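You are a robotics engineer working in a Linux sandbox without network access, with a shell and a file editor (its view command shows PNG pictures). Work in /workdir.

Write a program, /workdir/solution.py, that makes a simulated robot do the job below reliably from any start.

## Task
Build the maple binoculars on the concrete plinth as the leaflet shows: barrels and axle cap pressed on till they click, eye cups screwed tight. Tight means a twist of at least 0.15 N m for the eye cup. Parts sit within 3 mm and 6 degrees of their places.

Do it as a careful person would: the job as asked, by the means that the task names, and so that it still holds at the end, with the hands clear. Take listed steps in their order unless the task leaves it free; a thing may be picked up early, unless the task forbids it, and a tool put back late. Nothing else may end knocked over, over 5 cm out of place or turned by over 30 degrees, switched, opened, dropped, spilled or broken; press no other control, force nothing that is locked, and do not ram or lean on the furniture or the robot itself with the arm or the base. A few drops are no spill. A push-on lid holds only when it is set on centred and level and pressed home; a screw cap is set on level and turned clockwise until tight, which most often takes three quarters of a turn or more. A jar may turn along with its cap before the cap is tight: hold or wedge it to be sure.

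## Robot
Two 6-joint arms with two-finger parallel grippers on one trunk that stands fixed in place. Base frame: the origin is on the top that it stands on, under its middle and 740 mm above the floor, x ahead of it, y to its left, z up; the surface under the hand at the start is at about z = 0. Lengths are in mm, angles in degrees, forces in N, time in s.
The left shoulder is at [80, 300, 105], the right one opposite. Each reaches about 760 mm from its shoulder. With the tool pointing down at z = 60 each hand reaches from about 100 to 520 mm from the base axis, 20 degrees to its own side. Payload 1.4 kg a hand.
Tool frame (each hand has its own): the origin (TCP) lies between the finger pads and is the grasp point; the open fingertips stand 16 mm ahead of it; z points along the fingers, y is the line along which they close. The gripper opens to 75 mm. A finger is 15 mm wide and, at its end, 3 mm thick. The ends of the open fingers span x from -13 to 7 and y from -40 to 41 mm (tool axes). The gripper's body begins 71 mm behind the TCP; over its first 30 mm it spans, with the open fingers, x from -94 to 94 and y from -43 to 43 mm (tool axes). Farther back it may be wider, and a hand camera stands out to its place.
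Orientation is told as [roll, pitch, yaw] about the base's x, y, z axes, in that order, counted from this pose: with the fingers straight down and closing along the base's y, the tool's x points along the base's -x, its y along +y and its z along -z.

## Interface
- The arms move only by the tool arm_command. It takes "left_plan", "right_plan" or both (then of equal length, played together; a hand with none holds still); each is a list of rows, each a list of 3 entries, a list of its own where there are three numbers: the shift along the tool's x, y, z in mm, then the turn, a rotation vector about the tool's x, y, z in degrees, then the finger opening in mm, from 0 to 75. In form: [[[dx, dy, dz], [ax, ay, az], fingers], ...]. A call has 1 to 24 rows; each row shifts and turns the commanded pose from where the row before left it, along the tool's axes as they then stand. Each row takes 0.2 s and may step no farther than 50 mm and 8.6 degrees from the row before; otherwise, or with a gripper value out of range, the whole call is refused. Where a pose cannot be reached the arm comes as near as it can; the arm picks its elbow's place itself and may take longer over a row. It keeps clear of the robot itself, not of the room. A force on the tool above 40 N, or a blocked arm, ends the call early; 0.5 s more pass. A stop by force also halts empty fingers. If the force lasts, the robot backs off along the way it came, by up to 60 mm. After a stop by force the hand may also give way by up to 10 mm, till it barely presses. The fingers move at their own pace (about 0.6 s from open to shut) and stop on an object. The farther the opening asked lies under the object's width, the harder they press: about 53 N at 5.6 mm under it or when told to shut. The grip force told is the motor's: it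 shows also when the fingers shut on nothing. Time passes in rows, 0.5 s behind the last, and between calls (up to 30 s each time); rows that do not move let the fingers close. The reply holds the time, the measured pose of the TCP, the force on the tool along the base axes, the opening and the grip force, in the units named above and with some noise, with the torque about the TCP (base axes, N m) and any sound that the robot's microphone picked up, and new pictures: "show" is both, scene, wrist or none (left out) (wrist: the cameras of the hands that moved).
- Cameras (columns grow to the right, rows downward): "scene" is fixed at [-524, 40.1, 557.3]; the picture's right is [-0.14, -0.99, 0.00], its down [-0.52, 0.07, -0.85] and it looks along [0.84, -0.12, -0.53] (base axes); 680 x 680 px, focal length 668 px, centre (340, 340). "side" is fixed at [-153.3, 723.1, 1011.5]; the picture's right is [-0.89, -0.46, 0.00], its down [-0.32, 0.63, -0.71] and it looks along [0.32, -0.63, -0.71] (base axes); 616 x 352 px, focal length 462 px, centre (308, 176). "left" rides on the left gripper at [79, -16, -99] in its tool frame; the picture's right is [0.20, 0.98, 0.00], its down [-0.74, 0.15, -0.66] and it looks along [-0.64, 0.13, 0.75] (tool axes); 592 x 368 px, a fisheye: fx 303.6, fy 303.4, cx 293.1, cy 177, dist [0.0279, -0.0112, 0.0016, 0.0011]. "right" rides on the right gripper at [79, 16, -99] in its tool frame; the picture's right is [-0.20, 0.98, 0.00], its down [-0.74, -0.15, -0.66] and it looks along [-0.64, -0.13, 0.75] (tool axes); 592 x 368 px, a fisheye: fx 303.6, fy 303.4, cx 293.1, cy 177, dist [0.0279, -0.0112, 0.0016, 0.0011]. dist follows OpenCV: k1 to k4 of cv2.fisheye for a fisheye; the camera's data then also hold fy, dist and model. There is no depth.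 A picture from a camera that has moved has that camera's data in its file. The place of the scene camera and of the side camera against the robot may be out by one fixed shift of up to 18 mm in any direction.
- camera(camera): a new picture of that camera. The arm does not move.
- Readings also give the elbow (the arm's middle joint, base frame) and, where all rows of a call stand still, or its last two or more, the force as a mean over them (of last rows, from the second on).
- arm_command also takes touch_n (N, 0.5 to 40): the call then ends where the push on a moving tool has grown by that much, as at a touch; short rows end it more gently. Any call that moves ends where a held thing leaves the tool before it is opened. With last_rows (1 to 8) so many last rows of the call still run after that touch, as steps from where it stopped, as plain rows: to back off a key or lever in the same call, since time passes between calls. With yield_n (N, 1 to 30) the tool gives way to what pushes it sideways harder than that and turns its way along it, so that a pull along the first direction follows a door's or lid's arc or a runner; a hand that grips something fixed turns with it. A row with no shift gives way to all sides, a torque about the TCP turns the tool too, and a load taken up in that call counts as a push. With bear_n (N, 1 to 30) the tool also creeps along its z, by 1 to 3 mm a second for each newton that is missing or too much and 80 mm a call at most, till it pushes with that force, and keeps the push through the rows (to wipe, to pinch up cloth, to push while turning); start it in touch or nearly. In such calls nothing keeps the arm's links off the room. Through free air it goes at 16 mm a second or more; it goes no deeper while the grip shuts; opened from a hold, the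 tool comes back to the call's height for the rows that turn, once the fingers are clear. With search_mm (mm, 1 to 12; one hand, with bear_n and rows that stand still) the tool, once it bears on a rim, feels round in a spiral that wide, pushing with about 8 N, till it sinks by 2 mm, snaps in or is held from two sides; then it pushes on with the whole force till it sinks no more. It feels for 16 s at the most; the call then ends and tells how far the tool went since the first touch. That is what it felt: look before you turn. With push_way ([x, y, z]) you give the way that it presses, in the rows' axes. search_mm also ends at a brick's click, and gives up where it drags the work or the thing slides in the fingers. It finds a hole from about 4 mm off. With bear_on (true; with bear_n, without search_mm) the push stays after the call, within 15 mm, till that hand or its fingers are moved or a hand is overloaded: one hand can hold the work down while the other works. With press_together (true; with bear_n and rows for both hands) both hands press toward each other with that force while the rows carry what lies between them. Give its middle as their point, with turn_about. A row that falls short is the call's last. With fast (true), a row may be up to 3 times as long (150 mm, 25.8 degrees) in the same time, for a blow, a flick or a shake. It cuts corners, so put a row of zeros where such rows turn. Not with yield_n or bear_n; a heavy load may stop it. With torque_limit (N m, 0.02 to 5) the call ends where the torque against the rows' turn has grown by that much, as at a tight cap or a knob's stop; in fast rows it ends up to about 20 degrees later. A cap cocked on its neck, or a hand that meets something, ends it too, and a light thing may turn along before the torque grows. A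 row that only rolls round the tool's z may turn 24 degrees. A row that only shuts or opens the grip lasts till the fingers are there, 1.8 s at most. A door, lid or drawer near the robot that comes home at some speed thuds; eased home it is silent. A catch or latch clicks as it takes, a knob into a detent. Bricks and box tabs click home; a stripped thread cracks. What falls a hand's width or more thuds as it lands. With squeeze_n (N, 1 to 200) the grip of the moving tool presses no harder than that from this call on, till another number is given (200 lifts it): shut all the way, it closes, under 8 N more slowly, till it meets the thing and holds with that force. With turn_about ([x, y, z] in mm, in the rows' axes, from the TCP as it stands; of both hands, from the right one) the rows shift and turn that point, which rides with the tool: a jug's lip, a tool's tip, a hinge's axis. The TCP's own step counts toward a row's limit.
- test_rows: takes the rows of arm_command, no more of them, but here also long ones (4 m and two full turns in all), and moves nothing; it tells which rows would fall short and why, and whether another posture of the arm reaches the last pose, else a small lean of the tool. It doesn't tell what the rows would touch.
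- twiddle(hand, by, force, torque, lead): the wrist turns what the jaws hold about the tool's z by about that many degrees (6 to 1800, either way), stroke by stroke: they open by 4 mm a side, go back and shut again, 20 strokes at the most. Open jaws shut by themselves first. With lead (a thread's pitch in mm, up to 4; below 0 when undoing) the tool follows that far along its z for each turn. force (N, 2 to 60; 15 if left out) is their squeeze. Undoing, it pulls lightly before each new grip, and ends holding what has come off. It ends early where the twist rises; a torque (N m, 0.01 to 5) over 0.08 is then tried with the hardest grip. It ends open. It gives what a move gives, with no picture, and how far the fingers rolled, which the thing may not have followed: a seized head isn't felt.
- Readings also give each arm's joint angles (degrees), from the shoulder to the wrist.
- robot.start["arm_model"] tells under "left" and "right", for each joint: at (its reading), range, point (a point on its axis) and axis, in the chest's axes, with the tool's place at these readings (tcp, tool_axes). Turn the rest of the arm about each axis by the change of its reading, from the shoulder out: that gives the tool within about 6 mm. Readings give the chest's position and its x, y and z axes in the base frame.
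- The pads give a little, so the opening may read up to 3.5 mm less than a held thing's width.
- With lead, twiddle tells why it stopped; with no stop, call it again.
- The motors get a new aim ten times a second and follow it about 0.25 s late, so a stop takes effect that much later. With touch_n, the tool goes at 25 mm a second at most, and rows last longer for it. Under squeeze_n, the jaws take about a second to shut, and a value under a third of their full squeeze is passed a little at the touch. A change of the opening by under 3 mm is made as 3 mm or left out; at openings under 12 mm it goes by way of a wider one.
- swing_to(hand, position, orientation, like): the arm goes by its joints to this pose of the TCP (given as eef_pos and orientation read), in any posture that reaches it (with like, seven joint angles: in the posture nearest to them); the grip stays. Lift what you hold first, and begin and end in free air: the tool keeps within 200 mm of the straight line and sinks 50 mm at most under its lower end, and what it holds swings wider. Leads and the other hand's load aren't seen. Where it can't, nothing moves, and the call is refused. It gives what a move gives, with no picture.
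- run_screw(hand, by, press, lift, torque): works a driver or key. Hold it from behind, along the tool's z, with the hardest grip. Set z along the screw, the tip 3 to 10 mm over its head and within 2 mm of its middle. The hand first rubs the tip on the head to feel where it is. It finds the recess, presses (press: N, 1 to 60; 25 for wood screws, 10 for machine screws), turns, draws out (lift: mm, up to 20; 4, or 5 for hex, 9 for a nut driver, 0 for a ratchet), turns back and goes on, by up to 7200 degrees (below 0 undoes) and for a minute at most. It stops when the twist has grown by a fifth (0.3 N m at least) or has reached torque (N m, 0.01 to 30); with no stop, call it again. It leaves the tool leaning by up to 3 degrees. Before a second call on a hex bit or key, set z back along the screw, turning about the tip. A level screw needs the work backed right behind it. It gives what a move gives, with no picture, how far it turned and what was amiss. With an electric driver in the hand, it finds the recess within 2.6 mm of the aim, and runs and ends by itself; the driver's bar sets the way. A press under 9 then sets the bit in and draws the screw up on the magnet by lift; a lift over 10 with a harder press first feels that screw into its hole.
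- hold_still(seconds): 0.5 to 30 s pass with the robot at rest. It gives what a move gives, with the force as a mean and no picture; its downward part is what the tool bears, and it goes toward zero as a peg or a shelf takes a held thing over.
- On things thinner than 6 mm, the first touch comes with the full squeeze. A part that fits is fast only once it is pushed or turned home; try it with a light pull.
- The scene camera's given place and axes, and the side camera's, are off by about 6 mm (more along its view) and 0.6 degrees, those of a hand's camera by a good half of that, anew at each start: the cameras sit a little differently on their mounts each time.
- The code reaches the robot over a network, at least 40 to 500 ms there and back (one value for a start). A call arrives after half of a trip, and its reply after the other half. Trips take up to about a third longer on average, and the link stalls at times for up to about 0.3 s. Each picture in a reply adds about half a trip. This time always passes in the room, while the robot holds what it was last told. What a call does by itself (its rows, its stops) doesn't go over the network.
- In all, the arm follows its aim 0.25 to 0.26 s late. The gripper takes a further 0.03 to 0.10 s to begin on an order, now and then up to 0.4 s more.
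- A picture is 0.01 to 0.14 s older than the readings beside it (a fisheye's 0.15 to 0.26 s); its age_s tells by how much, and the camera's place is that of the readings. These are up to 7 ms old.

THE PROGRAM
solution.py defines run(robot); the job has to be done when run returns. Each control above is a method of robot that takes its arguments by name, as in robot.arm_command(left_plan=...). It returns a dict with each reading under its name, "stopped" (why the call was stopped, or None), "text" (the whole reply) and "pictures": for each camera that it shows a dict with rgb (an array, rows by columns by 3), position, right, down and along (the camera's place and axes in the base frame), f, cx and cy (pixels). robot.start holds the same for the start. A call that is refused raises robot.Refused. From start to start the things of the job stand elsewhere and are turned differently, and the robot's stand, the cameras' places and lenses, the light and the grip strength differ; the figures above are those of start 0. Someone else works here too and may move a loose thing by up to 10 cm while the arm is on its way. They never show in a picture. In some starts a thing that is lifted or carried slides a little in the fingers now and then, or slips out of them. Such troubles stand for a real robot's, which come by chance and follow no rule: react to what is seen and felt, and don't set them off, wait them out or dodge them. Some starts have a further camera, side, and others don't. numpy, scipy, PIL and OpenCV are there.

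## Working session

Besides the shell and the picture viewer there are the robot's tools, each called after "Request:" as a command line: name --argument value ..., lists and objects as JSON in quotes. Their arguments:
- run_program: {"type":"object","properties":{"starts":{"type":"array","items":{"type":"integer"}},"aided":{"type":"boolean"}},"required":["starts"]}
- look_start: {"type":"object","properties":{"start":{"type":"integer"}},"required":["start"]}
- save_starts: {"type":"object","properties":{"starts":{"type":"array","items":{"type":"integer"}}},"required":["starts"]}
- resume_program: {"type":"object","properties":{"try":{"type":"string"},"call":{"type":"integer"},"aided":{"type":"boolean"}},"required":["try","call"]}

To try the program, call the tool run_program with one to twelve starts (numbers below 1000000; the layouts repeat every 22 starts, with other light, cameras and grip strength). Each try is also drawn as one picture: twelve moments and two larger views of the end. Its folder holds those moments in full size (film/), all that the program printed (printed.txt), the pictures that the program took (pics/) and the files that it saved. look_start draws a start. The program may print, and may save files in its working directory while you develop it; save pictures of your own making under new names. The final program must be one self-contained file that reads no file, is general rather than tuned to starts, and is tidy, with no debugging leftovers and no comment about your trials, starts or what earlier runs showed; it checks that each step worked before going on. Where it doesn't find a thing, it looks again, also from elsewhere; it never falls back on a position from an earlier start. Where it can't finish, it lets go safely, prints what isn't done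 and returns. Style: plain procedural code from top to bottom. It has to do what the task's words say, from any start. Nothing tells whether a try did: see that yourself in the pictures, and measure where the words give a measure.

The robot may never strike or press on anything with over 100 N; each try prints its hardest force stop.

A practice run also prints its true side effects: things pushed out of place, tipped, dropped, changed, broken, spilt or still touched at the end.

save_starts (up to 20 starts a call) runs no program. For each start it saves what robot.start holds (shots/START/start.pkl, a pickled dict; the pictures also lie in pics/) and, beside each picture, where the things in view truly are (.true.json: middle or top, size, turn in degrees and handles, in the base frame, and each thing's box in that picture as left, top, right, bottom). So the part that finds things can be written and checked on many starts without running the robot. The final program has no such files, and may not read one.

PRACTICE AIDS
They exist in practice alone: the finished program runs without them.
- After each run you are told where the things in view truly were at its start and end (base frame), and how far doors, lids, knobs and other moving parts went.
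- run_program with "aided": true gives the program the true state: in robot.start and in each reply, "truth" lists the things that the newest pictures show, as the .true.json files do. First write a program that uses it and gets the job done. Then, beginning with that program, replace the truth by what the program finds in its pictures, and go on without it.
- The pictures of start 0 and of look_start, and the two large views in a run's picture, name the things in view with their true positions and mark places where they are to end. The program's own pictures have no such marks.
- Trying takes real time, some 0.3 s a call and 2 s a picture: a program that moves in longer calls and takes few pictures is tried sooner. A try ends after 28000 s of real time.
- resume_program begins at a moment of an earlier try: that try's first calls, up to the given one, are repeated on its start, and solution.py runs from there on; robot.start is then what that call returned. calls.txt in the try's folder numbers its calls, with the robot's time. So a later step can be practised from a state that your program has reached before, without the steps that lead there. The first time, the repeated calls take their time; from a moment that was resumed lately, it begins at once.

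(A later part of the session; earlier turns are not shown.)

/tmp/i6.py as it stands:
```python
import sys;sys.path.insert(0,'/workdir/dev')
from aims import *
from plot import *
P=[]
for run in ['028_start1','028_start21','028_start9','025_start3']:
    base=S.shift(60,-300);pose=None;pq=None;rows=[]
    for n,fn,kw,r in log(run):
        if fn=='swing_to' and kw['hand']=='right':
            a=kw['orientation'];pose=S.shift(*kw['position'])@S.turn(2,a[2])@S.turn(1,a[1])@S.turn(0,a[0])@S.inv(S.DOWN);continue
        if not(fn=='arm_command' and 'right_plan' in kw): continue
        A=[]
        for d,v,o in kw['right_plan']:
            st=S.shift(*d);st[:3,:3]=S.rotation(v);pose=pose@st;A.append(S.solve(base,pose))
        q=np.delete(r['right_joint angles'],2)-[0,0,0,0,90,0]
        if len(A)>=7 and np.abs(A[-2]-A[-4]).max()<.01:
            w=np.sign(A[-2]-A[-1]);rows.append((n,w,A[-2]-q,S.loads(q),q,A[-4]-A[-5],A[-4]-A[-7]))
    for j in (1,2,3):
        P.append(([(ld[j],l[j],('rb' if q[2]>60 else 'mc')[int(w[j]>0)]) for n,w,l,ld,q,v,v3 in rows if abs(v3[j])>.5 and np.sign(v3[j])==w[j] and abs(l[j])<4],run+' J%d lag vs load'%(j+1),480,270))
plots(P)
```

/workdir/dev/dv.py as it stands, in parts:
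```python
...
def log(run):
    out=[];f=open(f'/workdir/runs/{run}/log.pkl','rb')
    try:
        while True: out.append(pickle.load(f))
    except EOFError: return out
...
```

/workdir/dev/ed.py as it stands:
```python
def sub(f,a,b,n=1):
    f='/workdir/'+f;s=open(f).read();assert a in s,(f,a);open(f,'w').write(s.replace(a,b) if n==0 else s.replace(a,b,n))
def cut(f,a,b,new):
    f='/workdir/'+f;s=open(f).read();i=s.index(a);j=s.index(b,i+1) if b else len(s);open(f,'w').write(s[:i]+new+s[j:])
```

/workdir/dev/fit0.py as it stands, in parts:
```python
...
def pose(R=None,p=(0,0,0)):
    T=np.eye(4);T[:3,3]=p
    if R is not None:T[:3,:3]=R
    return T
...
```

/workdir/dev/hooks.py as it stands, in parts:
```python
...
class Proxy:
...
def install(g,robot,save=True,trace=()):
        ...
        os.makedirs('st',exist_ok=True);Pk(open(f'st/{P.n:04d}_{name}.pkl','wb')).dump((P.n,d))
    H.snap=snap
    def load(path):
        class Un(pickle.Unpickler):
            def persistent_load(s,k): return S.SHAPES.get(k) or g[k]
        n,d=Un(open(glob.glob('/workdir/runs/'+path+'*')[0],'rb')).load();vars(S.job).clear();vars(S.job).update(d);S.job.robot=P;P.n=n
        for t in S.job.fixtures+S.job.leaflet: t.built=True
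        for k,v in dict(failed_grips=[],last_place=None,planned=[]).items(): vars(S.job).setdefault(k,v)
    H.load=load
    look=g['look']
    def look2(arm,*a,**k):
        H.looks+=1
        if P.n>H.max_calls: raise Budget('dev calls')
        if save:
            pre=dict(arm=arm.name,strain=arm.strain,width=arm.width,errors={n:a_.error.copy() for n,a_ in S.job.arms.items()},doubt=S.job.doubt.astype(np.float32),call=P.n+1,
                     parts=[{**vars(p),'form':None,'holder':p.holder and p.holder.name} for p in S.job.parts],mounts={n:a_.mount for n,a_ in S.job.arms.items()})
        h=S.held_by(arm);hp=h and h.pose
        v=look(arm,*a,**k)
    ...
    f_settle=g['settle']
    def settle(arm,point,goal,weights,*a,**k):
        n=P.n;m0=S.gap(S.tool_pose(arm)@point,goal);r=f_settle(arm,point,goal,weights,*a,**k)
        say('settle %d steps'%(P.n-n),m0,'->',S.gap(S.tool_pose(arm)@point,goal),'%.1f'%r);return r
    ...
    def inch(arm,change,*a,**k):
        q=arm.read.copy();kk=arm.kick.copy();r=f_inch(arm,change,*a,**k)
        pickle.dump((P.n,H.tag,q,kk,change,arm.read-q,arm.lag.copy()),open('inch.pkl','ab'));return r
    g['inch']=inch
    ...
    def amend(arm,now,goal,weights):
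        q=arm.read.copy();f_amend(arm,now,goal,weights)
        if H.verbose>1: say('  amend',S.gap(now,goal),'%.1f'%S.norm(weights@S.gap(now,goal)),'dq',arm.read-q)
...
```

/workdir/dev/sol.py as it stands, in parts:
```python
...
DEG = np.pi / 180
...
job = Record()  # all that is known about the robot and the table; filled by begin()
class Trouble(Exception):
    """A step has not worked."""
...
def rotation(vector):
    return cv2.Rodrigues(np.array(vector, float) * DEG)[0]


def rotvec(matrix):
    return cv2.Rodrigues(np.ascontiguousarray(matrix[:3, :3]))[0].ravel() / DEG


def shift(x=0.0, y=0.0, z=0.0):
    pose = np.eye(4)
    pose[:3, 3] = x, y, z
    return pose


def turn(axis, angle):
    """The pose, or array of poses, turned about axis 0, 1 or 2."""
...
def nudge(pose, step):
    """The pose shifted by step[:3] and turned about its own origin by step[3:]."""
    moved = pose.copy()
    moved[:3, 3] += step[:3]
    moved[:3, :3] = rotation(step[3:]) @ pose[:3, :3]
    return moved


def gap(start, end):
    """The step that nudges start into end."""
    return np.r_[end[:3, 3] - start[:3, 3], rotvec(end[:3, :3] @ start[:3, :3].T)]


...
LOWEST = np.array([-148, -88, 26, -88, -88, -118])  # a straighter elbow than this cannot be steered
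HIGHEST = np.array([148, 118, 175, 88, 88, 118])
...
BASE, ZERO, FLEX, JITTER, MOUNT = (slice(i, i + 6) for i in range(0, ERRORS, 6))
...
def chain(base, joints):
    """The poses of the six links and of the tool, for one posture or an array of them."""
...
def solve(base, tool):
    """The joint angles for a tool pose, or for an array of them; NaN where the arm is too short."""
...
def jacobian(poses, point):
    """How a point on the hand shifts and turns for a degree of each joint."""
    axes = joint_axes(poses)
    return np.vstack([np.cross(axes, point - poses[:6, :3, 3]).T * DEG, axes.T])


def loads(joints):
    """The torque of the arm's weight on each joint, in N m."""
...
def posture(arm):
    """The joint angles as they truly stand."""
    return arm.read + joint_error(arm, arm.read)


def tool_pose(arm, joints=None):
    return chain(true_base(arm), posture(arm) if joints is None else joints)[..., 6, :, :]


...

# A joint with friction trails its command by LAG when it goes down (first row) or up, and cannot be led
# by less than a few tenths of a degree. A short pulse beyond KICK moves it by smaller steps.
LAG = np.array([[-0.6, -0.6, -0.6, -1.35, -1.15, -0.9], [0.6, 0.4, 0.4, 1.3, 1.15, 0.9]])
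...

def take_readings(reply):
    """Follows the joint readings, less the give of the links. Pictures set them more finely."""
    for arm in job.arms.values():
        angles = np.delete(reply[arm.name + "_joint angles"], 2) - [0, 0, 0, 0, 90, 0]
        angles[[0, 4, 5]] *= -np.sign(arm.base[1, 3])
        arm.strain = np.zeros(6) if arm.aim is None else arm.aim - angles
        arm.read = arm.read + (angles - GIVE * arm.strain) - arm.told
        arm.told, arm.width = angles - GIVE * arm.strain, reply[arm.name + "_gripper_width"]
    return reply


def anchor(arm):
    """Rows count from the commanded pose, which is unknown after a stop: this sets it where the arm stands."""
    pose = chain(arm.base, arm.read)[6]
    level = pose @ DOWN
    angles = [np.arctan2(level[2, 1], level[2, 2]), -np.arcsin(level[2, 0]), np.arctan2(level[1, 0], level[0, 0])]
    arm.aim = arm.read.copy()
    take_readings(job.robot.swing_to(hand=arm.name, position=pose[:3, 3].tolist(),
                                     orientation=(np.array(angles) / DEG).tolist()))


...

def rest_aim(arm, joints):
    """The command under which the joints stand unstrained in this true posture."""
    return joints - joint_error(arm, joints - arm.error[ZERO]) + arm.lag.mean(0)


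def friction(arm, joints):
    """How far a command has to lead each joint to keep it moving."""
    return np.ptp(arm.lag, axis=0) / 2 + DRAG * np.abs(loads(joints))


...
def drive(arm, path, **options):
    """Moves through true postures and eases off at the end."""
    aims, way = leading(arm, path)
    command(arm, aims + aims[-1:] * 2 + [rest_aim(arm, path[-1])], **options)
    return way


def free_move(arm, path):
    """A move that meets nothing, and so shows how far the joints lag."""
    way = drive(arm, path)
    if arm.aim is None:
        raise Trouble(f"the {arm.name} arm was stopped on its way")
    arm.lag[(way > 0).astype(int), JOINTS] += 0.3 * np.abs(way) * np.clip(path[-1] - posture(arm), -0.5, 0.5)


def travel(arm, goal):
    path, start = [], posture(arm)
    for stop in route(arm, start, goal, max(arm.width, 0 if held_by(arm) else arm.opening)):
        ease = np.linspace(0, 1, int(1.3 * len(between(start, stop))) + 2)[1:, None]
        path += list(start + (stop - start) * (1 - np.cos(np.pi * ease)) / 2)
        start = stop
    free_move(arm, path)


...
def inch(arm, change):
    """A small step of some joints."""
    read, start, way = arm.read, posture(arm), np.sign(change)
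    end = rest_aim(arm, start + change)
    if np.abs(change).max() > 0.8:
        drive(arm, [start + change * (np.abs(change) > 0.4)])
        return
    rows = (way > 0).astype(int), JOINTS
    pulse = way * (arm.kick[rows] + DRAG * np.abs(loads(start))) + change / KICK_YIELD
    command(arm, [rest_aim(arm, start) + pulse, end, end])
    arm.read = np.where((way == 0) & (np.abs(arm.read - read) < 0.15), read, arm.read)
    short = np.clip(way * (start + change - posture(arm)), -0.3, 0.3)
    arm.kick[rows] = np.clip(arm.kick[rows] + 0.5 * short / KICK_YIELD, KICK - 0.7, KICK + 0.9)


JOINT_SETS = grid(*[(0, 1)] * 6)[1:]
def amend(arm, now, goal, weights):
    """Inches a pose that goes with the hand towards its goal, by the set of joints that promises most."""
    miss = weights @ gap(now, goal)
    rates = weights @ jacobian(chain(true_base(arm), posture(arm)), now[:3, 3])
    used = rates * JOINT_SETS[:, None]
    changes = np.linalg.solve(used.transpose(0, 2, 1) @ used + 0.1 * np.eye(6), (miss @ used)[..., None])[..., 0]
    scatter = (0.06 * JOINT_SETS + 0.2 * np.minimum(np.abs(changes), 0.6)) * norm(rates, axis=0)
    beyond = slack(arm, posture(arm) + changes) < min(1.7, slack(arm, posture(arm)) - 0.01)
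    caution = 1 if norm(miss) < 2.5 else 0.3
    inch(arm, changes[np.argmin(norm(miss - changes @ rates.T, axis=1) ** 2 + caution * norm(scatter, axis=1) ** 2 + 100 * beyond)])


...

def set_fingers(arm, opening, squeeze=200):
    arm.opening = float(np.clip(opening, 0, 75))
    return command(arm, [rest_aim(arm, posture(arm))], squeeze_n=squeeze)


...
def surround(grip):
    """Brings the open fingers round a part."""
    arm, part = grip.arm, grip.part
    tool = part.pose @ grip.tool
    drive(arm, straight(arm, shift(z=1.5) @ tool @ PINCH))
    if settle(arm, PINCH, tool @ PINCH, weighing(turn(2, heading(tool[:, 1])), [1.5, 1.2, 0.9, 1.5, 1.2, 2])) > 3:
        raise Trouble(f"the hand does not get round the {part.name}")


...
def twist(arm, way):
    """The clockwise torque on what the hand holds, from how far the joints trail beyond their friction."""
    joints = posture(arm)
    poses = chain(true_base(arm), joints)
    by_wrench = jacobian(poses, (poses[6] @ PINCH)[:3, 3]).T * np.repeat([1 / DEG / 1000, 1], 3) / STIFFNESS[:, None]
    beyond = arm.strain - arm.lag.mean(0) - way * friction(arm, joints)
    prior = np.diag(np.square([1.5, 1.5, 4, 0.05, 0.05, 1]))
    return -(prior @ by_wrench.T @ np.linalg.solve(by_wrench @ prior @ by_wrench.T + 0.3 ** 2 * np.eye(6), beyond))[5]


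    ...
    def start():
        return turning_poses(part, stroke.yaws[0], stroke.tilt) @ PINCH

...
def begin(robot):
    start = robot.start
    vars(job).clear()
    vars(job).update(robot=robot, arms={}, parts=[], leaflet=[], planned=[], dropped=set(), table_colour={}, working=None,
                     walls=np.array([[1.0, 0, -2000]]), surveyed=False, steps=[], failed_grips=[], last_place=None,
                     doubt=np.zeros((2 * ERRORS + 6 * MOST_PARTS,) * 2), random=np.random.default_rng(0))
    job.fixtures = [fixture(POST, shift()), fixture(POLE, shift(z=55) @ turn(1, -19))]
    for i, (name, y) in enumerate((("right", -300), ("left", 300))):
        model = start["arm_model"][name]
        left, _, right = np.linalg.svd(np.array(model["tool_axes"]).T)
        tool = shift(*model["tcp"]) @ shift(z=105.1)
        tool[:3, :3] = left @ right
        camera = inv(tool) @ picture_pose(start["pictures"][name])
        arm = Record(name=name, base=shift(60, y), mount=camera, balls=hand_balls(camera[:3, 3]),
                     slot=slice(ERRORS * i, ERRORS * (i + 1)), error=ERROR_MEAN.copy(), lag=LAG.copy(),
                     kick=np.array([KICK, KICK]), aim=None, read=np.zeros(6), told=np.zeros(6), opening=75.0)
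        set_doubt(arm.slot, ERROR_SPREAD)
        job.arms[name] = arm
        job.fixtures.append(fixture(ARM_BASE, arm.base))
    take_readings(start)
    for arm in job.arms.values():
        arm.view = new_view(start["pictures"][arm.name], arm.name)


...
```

View /workdir/v/a.png

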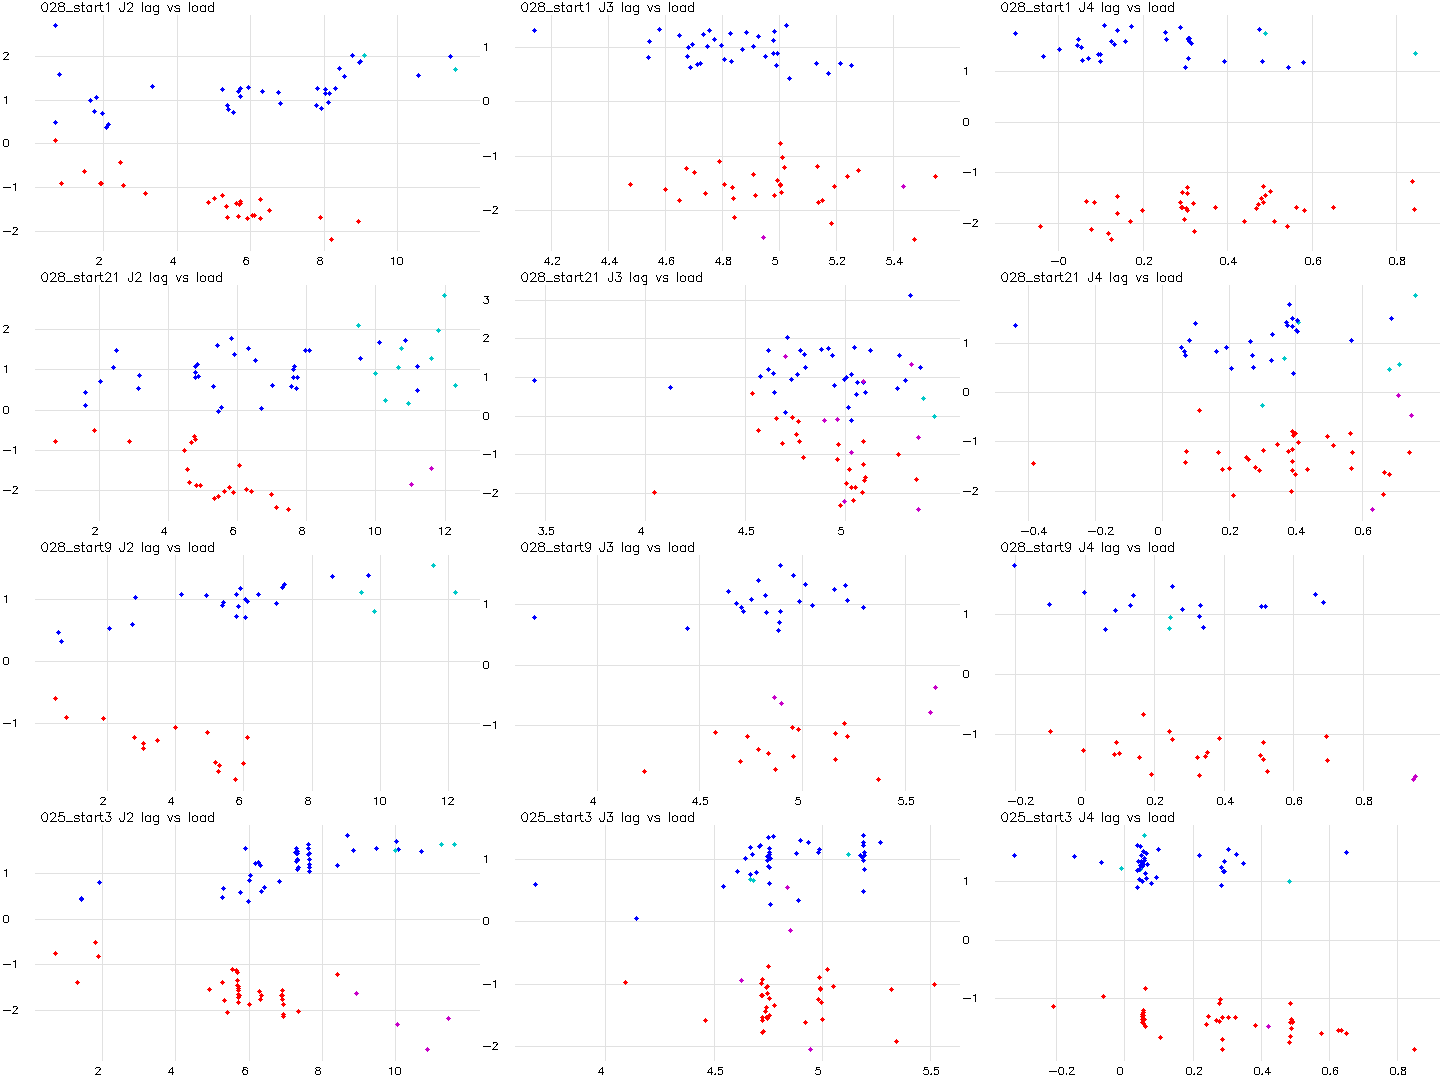

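```bash
cd /workdir; sed -i 's/(ld\[j\],l\[j\],/(n,l[j],/; s/lag vs load/lag vs call/' /tmp/i6.py; python3 /tmp/i6.py; grep -n '!!' runs/028_start21/log.txt runs/028_start9/log.txt | cut -c1-200
```

```text
runs/028_start21/log.txt:183:   !! #260  heard: snap
runs/028_start21/log.txt:212:   !! #301  heard: snap
runs/028_start9/log.txt:156:   !! #215  right hand out of reach, approached as far as the arm can: row 1 (row 1: the arm would meet the robot's body; short by 8.0 mm and 2.0 degrees)
runs/028_start9/log.txt:182:   !! #251 stopped in row 17 (right hand): the held thing left the tool; the commanded pose is now the measured one stopped in row 17 (right hand): the held thing left the 
runs/028_start9/log.txt:207:   !! #283  heard: snap
runs/028_start9/log.txt:232:   !! #322  heard: snap
```

View /workdir/v/a.png

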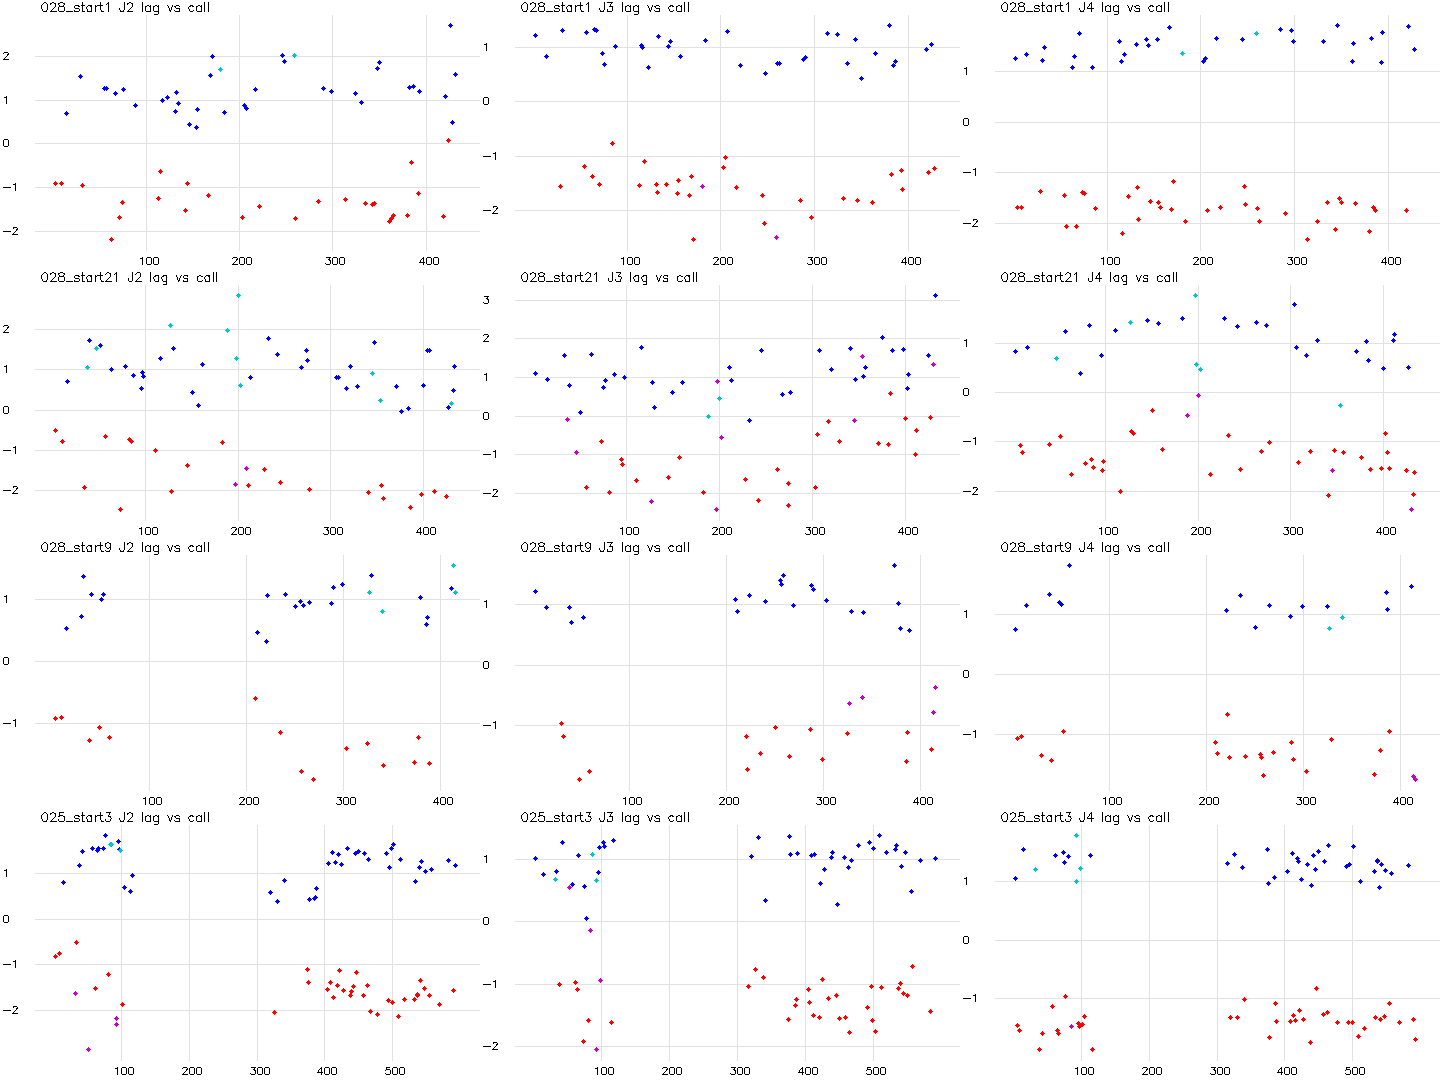

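```bash
cd /workdir; cat > /tmp/i7.py <<'E'
import sys;sys.path.insert(0,'/workdir/dev')
from aims import *
from plot import *
P=[]
for run in ['028_start1','028_start21','028_start9']:
    base=S.shift(60,-300);pose=None;pq=None;rows=[];fk=[]
    for n,fn,kw,r in log(run):
        if fn=='swing_to' and kw['hand']=='right':
            print(run,n,kw,r['text'][-300:] if n<5 else '')
            a=kw['orientation'];pose=S.shift(*kw['position'])@S.turn(2,a[2])@S.turn(1,a[1])@S.turn(0,a[0])@S.inv(S.DOWN);continue
        if not(fn=='arm_command' and 'right_plan' in kw): continue
        A=[]
        for d,v,o in kw['right_plan']:
            st=S.shift(*d);st[:3,:3]=S.rotation(v);pose=pose@st;A.append(S.solve(base,pose))
        q=np.delete(r['right_joint angles'],2)-[0,0,0,0,90,0]
        fk.append(S.chain(base,q)[6][:3,3]-r['right_eef_pos'])
        if len(A)>=7 and np.abs(A[-2]-A[-4]).max()<.01:
            w=np.sign(A[-2]-A[-1]);rows.append((n,w,A[-2]-q,S.loads(q),q,A[-4]-A[-5],A[-4]-A[-7]))
    print(run,np.mean(fk,0),np.std(fk,0))
    if run=='028_start21':
      for n,w,l,ld,q,v,v3 in rows:
        ok=(abs(v3)>.5)&(np.sign(v3)==w);e=l-w*(np.array([.6,.5,.5,1.3,1.15,.9])+S.DRAG*abs(ld))
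        if 225<n<345 or n<100: print(n,q.round(0),np.where(ok,e,np.nan).round(1),np.where(ok,w,0).astype(int))
E
python3 /tmp/i7.py
```

```text
028_start1 1 {'hand': 'right', 'position': [400.34184285618466, -292.1713350476575, 121.88837811036328], 'orientation': [0.9946127449131649, 0.31740584264000377, -0.2998630236743531]} 0.1, -0.4, -0.4]
right_wrist_torque: [-0.01, -0.01, -0.03]
right_gripper_width: 74.9
right_grip_force: 0.1
right_joint angles: [0.7, 25.6, 0.0, 73.9, 80.7, 89.0, 1.0]
right_elbow: [194.1, -298.0, 342.9]
chest position: [0.1, 0.1, 105.0]
chest axes: [[1.0, 0.0, 0.0], [0.0, 1.0, 0.0], [0.0, 0.0, 1.0]]
028_start1 427 {'hand': 'right', 'position': [68.64643252893538, -156.3650856322547, 57.60371690833907], 'orientation': [-0.21017371632669066, -26.392099848110114, 15.948953733123084]} 
028_start1 [0.04 0.01 0.05] [0.21 0.22 0.24]
028_start21 1 {'hand': 'right', 'position': [182.07327382530138, -527.6853188527726, 122.36811960524025], 'orientation': [0.7762422586414388, 0.9630636241393004, -0.89033424703902]} .5, -0.1, -0.8]
right_wrist_torque: [-0.01, 0.01, 0.02]
right_gripper_width: 75.0
right_grip_force: 0.2
right_joint angles: [-53.8, 3.3, 0.0, 102.0, 76.0, 90.3, -52.9]
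right_elbow: [80.7, -328.2, 369.1]
chest position: [0.2, 0.0, 105.1]
chest axes: [[1.0, 0.0, 0.0], [0.0, 1.0, 0.0], [0.0, 0.0, 1.0]]
028_start21 [ 0.04 -0.01  0.04] [0.22 0.23 0.26]
2 [-54. -21. 112.  84.  -0.  -1.] [ nan  0.2 -0.  -0.5  nan  0.8] [ 0 -1  1  1  0  1]
6 [ 46. -24. 108.  76.  12.  21.] [-0.1  nan  nan  nan  nan  nan] [1 0 0 0 0 0]
8 [ 68. -25. 107.  72. -16.  -1.] [ 0.1  nan  nan  0.2  0.1 -0.1] [ 1  0  0 -1 -1 -1]
10 [ 56. -32. 106.  69.  17.  44.] [-0.1 -0.2  nan  0.1  0.3  0. ] [-1 -1  0 -1  1  1]
15 [-31. -20. 109.  81.  17.  29.] [ 0.  -0.1 -0.2 -0.4  0.2  0. ] [-1  1  1  1  1  1]
17 [  0. -21. 110.  83.   0.  -0.] [-0.1  nan  nan  nan -0.2 -0.5] [ 1  0  0  0 -1 -1]
34 [ 75.   4. 101.  47.   1.  -0.] [-0.  -0.6  0.3  nan  nan -0.3] [ 1 -1  1  0  0 -1]
37 [-15.  47.  51.  67. -39.  60.] [ 0.  -0.9  1.1  nan -0.   0.1] [-1  1 -1  0 -1  1]
39 [-11.  50.  66.  46. -39.  64.] [-0.  -0.3 -0.4  0.3  nan  0.2] [ 1  1  1 -1  0  1]
47 [-11.  47.  49.  64. -39.  66.] [ nan -0.5  0.3 -0.6 -0.2  nan] [ 0  1 -1  1 -1  0]
51 [-61.   5. 125.  24. -43. -43.] [ nan  0.3 -1.1  0.4  nan  nan] [ 0  1  1 -1  0  0]
57 [-68.  -2. 115.  46. -46. -52.] [ 0.2  0.5 -0.6 -0.  -0.1 -0.1] [-1 -1 -1  1 -1 -1]
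61 [102.  17.  85.  65.  51.  99.] [ 0.1  nan  nan  nan -0.  -0.1] [1 0 0 0 1 1]
63 [ 95.  21. 103.  36.  50.  89.] [ 0.2 -0.6  0.4 -0.4  nan  0.2] [-1  1  1 -1  0 -1]
73 [94. 18. 88. 54. 50. 88.] [ nan -0.9  0.6 -0.9  nan  nan] [ 0 -1 -1  1  0  0]
76 [-79.   2. 119.  77. -30.  48.] [ 0.3  nan -0.3  nan -0.7  nan] [-1  0  1  0 -1  0]
78 [-79.  10. 129.  58. -31.  48.] [ nan -0.1 -0.  -0.1  nan  nan] [ 0  1  1 -1  0  0]
82 [-84.   5. 116.  78. -29.  42.] [ 0.3  0.4 -0.9  0.1  0.1  0.3] [-1 -1 -1  1  1 -1]
85 [ -7. -16. 121.  62.  14.  51.] [-0.2  0.1  nan -0.1 -0.1 -0.3] [ 1 -1  0 -1  1  1]
87 [ -9. -12. 133.  44.  13.  49.] [-0.2 -0.1 -0.1 -0.2  nan -0.2] [-1  1  1 -1  0 -1]
95 [-10. -14. 114.  66.  13.  49.] [ nan -0.4  0.1 -0.5  nan  nan] [ 0  1 -1  1  0  0]
96 [ 25.  -2. 105.  57.   2.   8.] [-0.1 -0.2 -0.  -0.3 -0.1 -0.1] [ 1  1 -1 -1 -1 -1]
98 [ 25.  -1. 116.  45.   3.   8.] [ nan -0.3 -0.2 -0.1  nan  nan] [ 0  1  1 -1  0  0]
228 [ 15.  -6. 116.  35.  16.  24.] [-0.6 -0.3 -0.4  0.2  nan -0.6] [ 1 -1 -1  1  0  1]
233 [-46.   6. 107.  47.   0.  -1.] [ 0.   0.5 -1.3  0.4  nan  0.1] [-1  1  1 -1  0 -1]
242 [-46.   6.  89.  65.   0.  -1.] [ nan  0.1 -1.   0.1  nan  nan] [ 0  1 -1  1  0  0]
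244 [25. -1. 94. 67.  1.  3.] [-0.5  nan  nan  nan  nan  nan] [1 0 0 0 0 0]
246 [ 25.  -4. 103.  58.   1.   3.] [ nan -0.6  0.5 -0.3  nan -0.7] [ 0 -1  1 -1  0  1]
263 [25. -1. 96. 66.  1.  4.] [ nan  nan -0.2  0.1  nan  nan] [ 0  0 -1  1  0  0]
268 [-42. -20. 130.  51.   6.  16.] [ nan  0.2 -0.6  0.1  nan  nan] [ 0  1  1 -1  0  0]
274 [-42. -19. 111.  69.   6.  16.] [ nan  0.6 -1.1  0.1  nan  nan] [ 0  1 -1  1  0  0]
275 [ 8. 11. 81. 68. -2. -8.] [-0.1 -0.2 -0.5  nan  nan -0.3] [ 1  1 -1  0  0 -1]
277 [ 8.  9. 92. 59. -2. -8.] [ nan -0.6 -0.6  0.3  nan  nan] [ 0 -1  1 -1  0  0]
304 [ 8. 10. 85. 66. -2. -9.] [ nan  nan -0.6  0.5 -0.1  nan] [ 0  0 -1  1 -1  0]
306 [51. 22. 80. 76. 16. 92.] [ 0.2 -0.8  0.7 -0.4 -0.   0.1] [ 1  1 -1  1  1  1]
308 [49. 24. 95. 58. 16. 91.] [ 0.  -0.8  0.6 -0.1  nan -0.3] [-1  1  1 -1  0 -1]
317 [51. 22. 78. 77. 16. 93.] [ 0.2 -1.   1.  -0.5  nan -0.3] [ 1  1 -1  1  0  1]
319 [ 44.  22.  80.  75. -18. -94.] [ nan  nan  nan  nan -0.1 -0.4] [ 0  0  0  0 -1 -1]
321 [ 46.  23.  96.  58. -18. -92.] [ 0.1 -0.5  0.1  0.1  nan -0.3] [ 1  1  1 -1  0  1]
329 [ 46.  21.  78.  77. -18. -92.] [ nan -1.   0.5 -0.2  nan  nan] [ 0  1 -1  1  0  0]
331 [18.  8. 85. 76. 15. 60.] [-0.5  nan  nan  nan  0.  -0.5] [-1  0  0  0  1  1]
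341 [18.  7. 96. 66. 15. 60.] [ nan -0.7  0.6 -0.8  nan  nan] [ 0 -1  1 -1  0  0]
028_start9 1 {'hand': 'right', 'position': [399.05976832372954, -291.9083838305824, 122.70710020030708], 'orientation': [1.291077861554488, 0.5226100669282411, -0.3997841768995633]} [-0.4, -0.3, -0.2]
right_wrist_torque: [0.01, 0.05, 0.03]
right_gripper_width: 74.9
right_grip_force: 0.0
right_joint angles: [0.6, 25.5, 0.0, 73.9, 81.1, 88.7, 1.0]
right_elbow: [193.9, -298.0, 342.8]
chest position: [0.1, -0.1, 105.0]
chest axes: [[1.0, 0.0, 0.0], [0.0, 1.0, 0.0], [0.0, 0.0, 1.0]]
028_start9 216 {'hand': 'right', 'position': [187.42527041977073, -280.04265583712635, 23.473303700925527], 'orientation': [-0.30373380499333386, -9.236002909826917, 76.74533587485962]} 
028_start9 252 {'hand': 'right', 'position': [333.8981739374901, -482.3475784393847, 173.38579862419905], 'orientation': [-1.327199124116601, -17.826144420889477, -37.78105284332956]} 
028_start9 [0.05 0.01 0.08] [0.22 0.23 0.24]
```

```bash
cd /workdir; cat > /tmp/i8.py <<'E'
import sys;sys.path.insert(0,'/workdir/dev')
from aims import *
from scipy.optimize import least_squares
for run in ['028_start1','028_start21','028_start9','028_start14','028_start18','028_start8','025_start3','025_start5','025_start9','025_start1']:
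  st=pickle.load(open('/workdir/shots/%s/start.pkl'%run.split('start')[1],'rb'))
  for name in('right','left'):
    base=S.shift(60,-300 if name=='right' else 300);pose=None;segs=[]
    for n,fn,kw,r in log(run):
        if fn=='swing_to' and kw['hand']==name:
            a=kw['orientation'];pose=S.shift(*kw['position'])@S.turn(2,a[2])@S.turn(1,a[1])@S.turn(0,a[0])@S.inv(S.DOWN);segs.append((n,pose,[],np.array(r[name+'_eef_pos'])-pose[:3,3],np.array(r[name+'_orientation'])-a,r['clock'],r[name+'_force']));continue
        if not(fn=='arm_command' and name+'_plan' in kw): continue
        A=[]
        for d,v,o in kw[name+'_plan']:
            s_=S.shift(*d);s_[:3,:3]=S.rotation(v);pose=pose@s_;A.append(S.solve(base,pose))
        q=np.delete(r[name+'_joint angles'],2)-[0,0,0,0,90,0];q[[0,4,5]]*=-np.sign(base[1,3])
        if len(A)>=7 and np.abs(A[-2]-A[-4]).max()<.01 and q[2]>55:
            w=np.sign(A[-2]-A[-1]);v3=A[-4]-A[-7];P=S.chain(base,q)
            segs[-1][2].append((w,A[-2]-q,S.loads(q),(abs(v3)>.5)&(np.sign(v3)==w),np.linalg.inv(S.jacobian(P,segs[-1][1][:3,3]))))
    for n,p0,rows,dp,do,t,F in segs:
        if len(rows)<14: continue
        w,l,ld,ok,Ji=map(np.array,zip(*rows))
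        def res(p,use=1): return np.r_[((l+use*Ji@p[:6]-w*(p[6:12]+S.DRAG*abs(ld))-np.r_[0,p[12:15],0,0]*ld)[ok])/.3,p[:6]/[5,5,5,1,1,1],p[12:15]/[.05,.05,.5]]
        f=least_squares(res,np.zeros(15),loss='soft_l1');g=least_squares(res,np.zeros(15),loss='soft_l1',args=(0,))
        print(run,name[0],n,len(rows),'D',f.x[:6].round(1),'fr',f.x[6:12],'sag',f.x[12:],'rms %.2f -> %.2f'%(.3*g.fun.std(),.3*f.fun.std()),'| read-anchor',dp.round(1),do.round(1))
E
python3 /tmp/i8.py; python3 -c "
import pickle
for s in (1,21,9):
    st=pickle.load(open('/workdir/shots/%d/start.pkl'%s,'rb'));print([ (k,st[k]) for k in st if k.startswith('right_') and k[6:] in('eef_pos','orientation','joint angles','force')])"
```

```text
028_start1 r 1 74 D [-0.3 -1.  -0.5 -0.   0.2  0. ] fr [0.64 0.49 0.57 1.62 0.97 0.93] sag [-0.02 -0.06  0.11] rms 0.60 -> 0.56 | read-anchor [ 0.3 -0.   0.1] [ 0.  -0.1 -0. ]
028_start21 r 1 72 D [-0.8  2.   0.6  0.  -0.1 -0.3] fr [0.61 0.51 0.49 1.25 1.22 0.9 ] sag [-0.06 -0.07  0.17] rms 0.49 -> 0.37 | read-anchor [-0.2  0.4  0.1] [ 0.  0. -0.]
028_start9 r 1 17 D [ 0.4 -0.  -0.3 -0.   0.1 -0. ] fr [0.54 0.42 0.5  1.21 1.29 0.91] sag [-0.03 -0.05 -0.06] rms 0.20 -> 0.18 | read-anchor [ 0.2  0.5 -0. ] [ 0.  -0.   0.1]
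028_start9 r 252 21 D [ 0.4  0.8 -0.2 -0.2  0.2  0.1] fr [0.68 0.54 0.51 1.25 1.22 0.76] sag [-0.03 -0.02 -0.17] rms 0.22 -> 0.21 | read-anchor [ 1.3 -0.9 -0.1] [ 0.   0.  -0.1]
028_start9 l 3 30 D [-0.6  0.5  0.8  0.2  0.   0. ] fr [0.71 0.42 0.53 1.31 1.   0.75] sag [-0.02 -0.04  0.07] rms 0.25 -> 0.22 | read-anchor [-0.2 -0.2 -0.3] [0.  0.1 0. ]
028_start14 r 1 35 D [ 0.4  0.8  0.1 -0.   0.   0.1] fr [0.66 0.53 0.42 1.44 1.12 0.88] sag [-0.03 -0.04 -0.17] rms 0.25 -> 0.23 | read-anchor [-0.4 -0.1  0.2] [-0.1  0.  -0. ]
028_start18 r 1 14 D [ 0.4  0.4  0.8  0.1 -0.1  0. ] fr [0.65 0.28 0.82 1.65 1.1  0.89] sag [-0.01 -0.08 -0.05] rms 0.62 -> 0.62 | read-anchor [0.  0.3 0.1] [ 0. -0. -0.]
028_start8 r 1 15 D [-1.5  0.6 -0.5  0.1  0.1 -0.1] fr [0.67 0.48 0.57 1.28 1.29 0.94] sag [-0.03 -0.02 -0.01] rms 2.76 -> 2.78 | read-anchor [-0.4 -0.2  0.2] [-0.1 -0.  -0.1]
025_start3 r 1 87 D [ 0.1  1.  -0.6 -0.2  0.1 -0. ] fr [0.66 0.48 0.44 1.32 0.98 1.06] sag [-0.03 -0.02 -0.29] rms 0.28 -> 0.24 | read-anchor [ 0.   0.4 -0. ] [ 0.1 -0.  -0. ]
025_start5 r 1 18 D [-0.8 -0.7 -1.2 -0.2  0.3 -0. ] fr [0.53 0.46 0.46 1.5  1.13 1.08] sag [ 0.01 -0.05  0.03] rms 0.22 -> 0.18 | read-anchor [ 0.5 -0.2  0.2] [ 0.  -0.1 -0. ]
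025_start9 r 1 39 D [ 0.7  0.   0.4 -0.   0.   0. ] fr [0.61 0.52 0.47 1.2  1.37 0.81] sag [-0.04 -0.06 -0.13] rms 0.19 -> 0.17 | read-anchor [ 0.2  0.5 -0. ] [ 0.  -0.   0.1]
025_start9 l 3 22 D [-0.   0.   0.8  0.  -0.1 -0. ] fr [0.58 0.51 0.32 1.2  1.06 0.86] sag [-0.04 -0.04 -0.15] rms 0.19 -> 0.18 | read-anchor [-0.2 -0.2 -0.3] [0.  0.1 0. ]
025_start1 r 1 94 D [-1.  -0.8 -1.1  0.1  0.1  0.1] fr [0.54 0.42 0.56 1.6  1.05 0.84] sag [-0.03 -0.05  0.23] rms 0.36 -> 0.31 | read-anchor [ 0.3 -0.   0.1] [ 0.  -0.1 -0. ]
025_start1 l 3 14 D [-0.3  0.2  0.2  0.   0.1  0.1] fr [0.63 0.57 0.48 1.03 1.13 0.8 ] sag [-0.03 -0.04 -0.19] rms 0.18 -> 0.17 | read-anchor [ 0.1  0.3 -0.5] [-0. -0.  0.]
[('right_eef_pos', [400.5, -292.5, 122.0]), ('right_orientation', [1.0, 0.3, -0.4]), ('right_force', [-0.5, 0.2, -0.6]), ('right_joint angles', [0.7, 25.6, 0.0, 73.9, 80.8, 89.0, 1.0])]
[('right_eef_pos', [182.0, -527.4, 122.5]), ('right_orientation', [0.8, 1.0, -0.9]), ('right_force', [-0.7, -0.6, 0.4]), ('right_joint angles', [-53.8, 3.3, 0.0, 102.0, 75.9, 90.3, -52.9])]
[('right_eef_pos', [399.2, -291.7, 122.7]), ('right_orientation', [1.3, 0.5, -0.4]), ('right_force', [-0.2, -0.3, -0.5]), ('right_joint angles', [0.6, 25.5, 0.0, 73.9, 81.1, 88.7, 1.0])]
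```

```bash
cd /workdir; cat dev/ed.py; cp -r src /tmp/src_bak2; cat > /tmp/e1.py <<'E'
import sys;sys.path.insert(0,'/workdir/dev')
from ed import *
f='5_move'
cut(f,"# A joint with friction trails its command","def take_readings",'''# A command has to lead a joint: by its friction, by more of that for each N m of load, and by its sag for each N m.
# Last, the robot's own commanded pose is a little off the sum of the rows, as if the arm's base stood elsewhere.
RUB, DRAG, SAG, DRIFT = range(4)
LEAD_MEAN = np.array([[0.6, 0.5, 0.5, 1.35, 1.15, 0.9], [0, 0.14, 0.14, 0, 0, 0], [0, -0.03, -0.04, 0, 0, 0], np.zeros(6)])
LEAD_SPREAD = np.array([[0.1, 0.1, 0.1, 0.2, 0.2, 0.15], [0, 0.02, 0.02, 0, 0, 0], [0, 0.02, 0.02, 0.15, 0.15, 0],
                        [1, 1, 1, 0.15, 0.15, 0.15]])

# A joint cannot be led by less than a few tenths of a degree. A short pulse beyond KICK moves it by smaller steps.
KICK = np.array([0.95, 1.0, 1.0, 1.7, 1.6, 1.2])
KICK_YIELD = 0.45  # degrees of movement for each degree of pulse
KICK_SCATTER = np.array([0.5, 0.5, 0.5, 0.25, 0.17, 0.17])  # as a share of the step
JOINTS = np.arange(6)


''')
cut(f,"    arm.aim = arm.read.copy()\n","def rest_aim",'''    arm.aim, arm.sent = arm.read.copy(), pose
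    arm.lead[DRIFT], arm.lead_doubt = 0, np.diag(LEAD_SPREAD.ravel() ** 2)
    take_readings(job.robot.swing_to(hand=arm.name, position=pose[:3, 3].tolist(),
                                     orientation=(np.array(angles) / DEG).tolist()))


def command(arm, aims, **options):
    """Plays commanded joint angles as rows. Gives the reply; where it ended early, arm.aim is None."""
    if arm.aim is None:
        anchor(arm)
    aims = list(np.clip(aims, LOWEST + 0.2, HIGHEST - 0.2))
    base, poses = nudge(arm.base, arm.lead[DRIFT]), [arm.sent]
    for start, end in zip([arm.aim] + aims, aims):
        step = gap(poses[-1], chain(base, end)[6])
        count = int(max(norm(step[:3]) / 44, norm(step[3:]) / 8)) + 1
        poses += list(chain(base, np.linspace(start, end, count + 1)[1:])[:, 6])
    steps = [inv(a) @ b for a, b in zip(poses, poses[1:])]
    rows = [[step[:3, 3].tolist(), rotvec(step).tolist(), arm.opening] for step in steps]
    for first in range(0, len(rows), 24):
        arm.aim = None
        reply = job.robot.arm_command(**{arm.name + "_plan": rows[first:first + 24]}, **options)
        if reply["stopped"] or any("out of reach" in key for key in reply):
            break
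        arm.aim, arm.sent = aims[-1], poses[-1]
    return take_readings(reply)


''')
sub(f,"arm.error[ZERO]) + arm.lag.mean(0)","arm.error[ZERO]) + arm.lead[SAG] * loads(joints)")
sub(f,"return np.ptp(arm.lag, axis=0) / 2 + DRAG * np.abs(loads(joints))","return arm.lead[RUB] + arm.lead[DRAG] * np.abs(loads(joints))")
cut(f,"def free_move","def travel",'''def learn_lead(arm, way, miss):
    """A Kalman update of the arm's leads, from how far the joints that went this way have fallen short."""
    load, by_base = loads(arm.read), inv(jacobian(chain(arm.base, arm.read), arm.base[:3, 3]))
    rates = np.hstack([np.diag(way), np.diag(way * np.abs(load)), np.diag(load), by_base]) * np.abs(way)[:, None]
    doubt = arm.lead_doubt + np.diag(LEAD_SPREAD.ravel() ** 2) / 200
    gain = doubt @ rates.T @ inv(rates @ doubt @ rates.T + 0.3 ** 2 * np.eye(6))
    arm.lead += (gain @ np.clip(miss, -0.8, 0.8)).reshape(4, 6)
    arm.lead_doubt = doubt - gain @ rates @ doubt


def free_move(arm, path):
    """A move that meets nothing, and so shows how far the joints lag."""
    start = posture(arm)
    way = drive(arm, path)
    if arm.aim is None:
        raise Trouble(f"the {arm.name} arm was stopped on its way")
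    learn_lead(arm, way * (way * (path[-1] - start) > 1), path[-1] - posture(arm))


''')
sub(f,"arm.kick[rows] + DRAG * np.abs(loads(start))","arm.kick[rows] + arm.lead[DRAG] * np.abs(loads(start))")
sub(f,"arm.kick[rows] + 0.5 * short / KICK_YIELD, KICK - 0.7, KICK + 0.9)","arm.kick[rows] + 0.4 * short / KICK_YIELD, KICK - 0.6, KICK + 0.6)")
sub(f,"(0.06 * JOINT_SETS + 0.2 * np.minimum(np.abs(changes), 0.6))","(0.06 * JOINT_SETS + KICK_SCATTER * np.minimum(np.abs(changes), 0.6))")
sub(f,"caution = 1 if norm(miss) < 2.5 else 0.3","caution = 0.7 if norm(miss) < 2.5 else 0.2")
cut(f,"def settle","def set_fingers",'''def settle(arm, point, goal, weights, tries=10):
    """Inches a point of the hand (a pose in the tool's axes) to its goal. Gives the weighted miss that is left."""
    for attempt in range(tries + 1):
        now = tool_pose(arm) @ point
        miss = norm(weights @ gap(now, goal))
        if miss < 1 + 0.025 * attempt ** 2 or attempt == tries:
            return miss
        amend(arm, now, goal, weights)


''')
sub('7_hand',"[1.5, 1.2, 0.9, 1.5, 1.2, 2])) > 3:","[1.5, 1.2, 0.9, 1.5, 1.2, 2])) > 4:")
sub('8_build',"beyond = arm.strain - arm.lag.mean(0) - way","beyond = arm.strain - arm.lead[SAG] * loads(joints) - way")
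sub('9_run',"lag=LAG.copy(),","lead=LEAD_MEAN.copy(),")
E
python3 /tmp/e1.py; python3 - <<'E'
s=open('/workdir/dev/hooks.py').read()
s=s.replace("arm.lag.copy()","arm.lead.copy()")
s=s.replace("    H.load=load\n","""        for a in S.job.arms.values():
            if not hasattr(a,'lead'): a.lead=S.LEAD_MEAN.copy();a.lead_doubt=np.diag(S.LEAD_SPREAD.ravel()**2);a.sent=None if a.aim is None else S.chain(a.base,a.aim)[6];a.kick=np.array([S.KICK,S.KICK])
    H.load=load
""")
open('/workdir/dev/hooks.py','w').write(s)
E
grep -n "lag\b" src/*
```

```text
def sub(f,a,b,n=1):
    f='/workdir/'+f;s=open(f).read();assert a in s,(f,a);open(f,'w').write(s.replace(a,b) if n==0 else s.replace(a,b,n))
def cut(f,a,b,new):
    f='/workdir/'+f;s=open(f).read();i=s.index(a);j=s.index(b,i+1) if b else len(s);open(f,'w').write(s[:i]+new+s[j:])
src/5_move.py:179:    return joints - joint_error(arm, joints - arm.error[ZERO]) + arm.lag.mean(0)
src/5_move.py:184:    return np.ptp(arm.lag, axis=0) / 2 + DRAG * np.abs(loads(joints))
src/5_move.py:205:    """A move that meets nothing, and so shows how far the joints lag."""
src/5_move.py:209:    arm.lag[(way > 0).astype(int), JOINTS] += 0.3 * np.abs(way) * np.clip(path[-1] - posture(arm), -0.5, 0.5)
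src/8_build.py:326:    beyond = arm.strain - arm.lag.mean(0) - way * friction(arm, joints)
src/9_run.py:22:                     slot=slice(ERRORS * i, ERRORS * (i + 1)), error=ERROR_MEAN.copy(), lag=LAG.copy(),Traceback (most recent call last):
  File "/tmp/e1.py", line 4, in <module>
    cut(f,"# A joint with friction trails its command","def take_readings",'''# A command has to lead a joint: by its friction, by more of that for each N m of load, and by its sag for each N m.
    ~~~^^^^^^^^^^^^^^^^^^^^^^^^^^^^^^^^^^^^^^^^^^^^^^^^^^^^^^^^^^^^^^^^^^^^^^^^^^^^^^^^^^^^^^^^^^^^^^^^^^^^^^^^^^^^^^^^^^^^^^^^^^^^^^^^^^^^^^^^^^^^^^^^^^^^^^^^^^^^^^^^^^^^^^^^^^^^^^^^^^^^^^^^^^^
    # Last, the robot's own commanded pose is a little off the sum of the rows, as if the arm's base stood elsewhere.
    ^^^^^^^^^^^^^^^^^^^^^^^^^^^^^^^^^^^^^^^^^^^^^^^^^^^^^^^^^^^^^^^^^^^^^^^^^^^^^^^^^^^^^^^^^^^^^^^^^^^^^^^^^^^^^^^^^
    ...<11 lines>...
    
    
    ''')
    ^^^^
  File "/workdir/dev/ed.py", line 4, in cut
    f='/workdir/'+f;s=open(f).read();i=s.index(a);j=s.index(b,i+1) if b else len(s);open(f,'w').write(s[:i]+new+s[j:])
                      ~~~~^^^
FileNotFoundError: [Errno 2] No such file or directory: '/workdir/5_move'
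```

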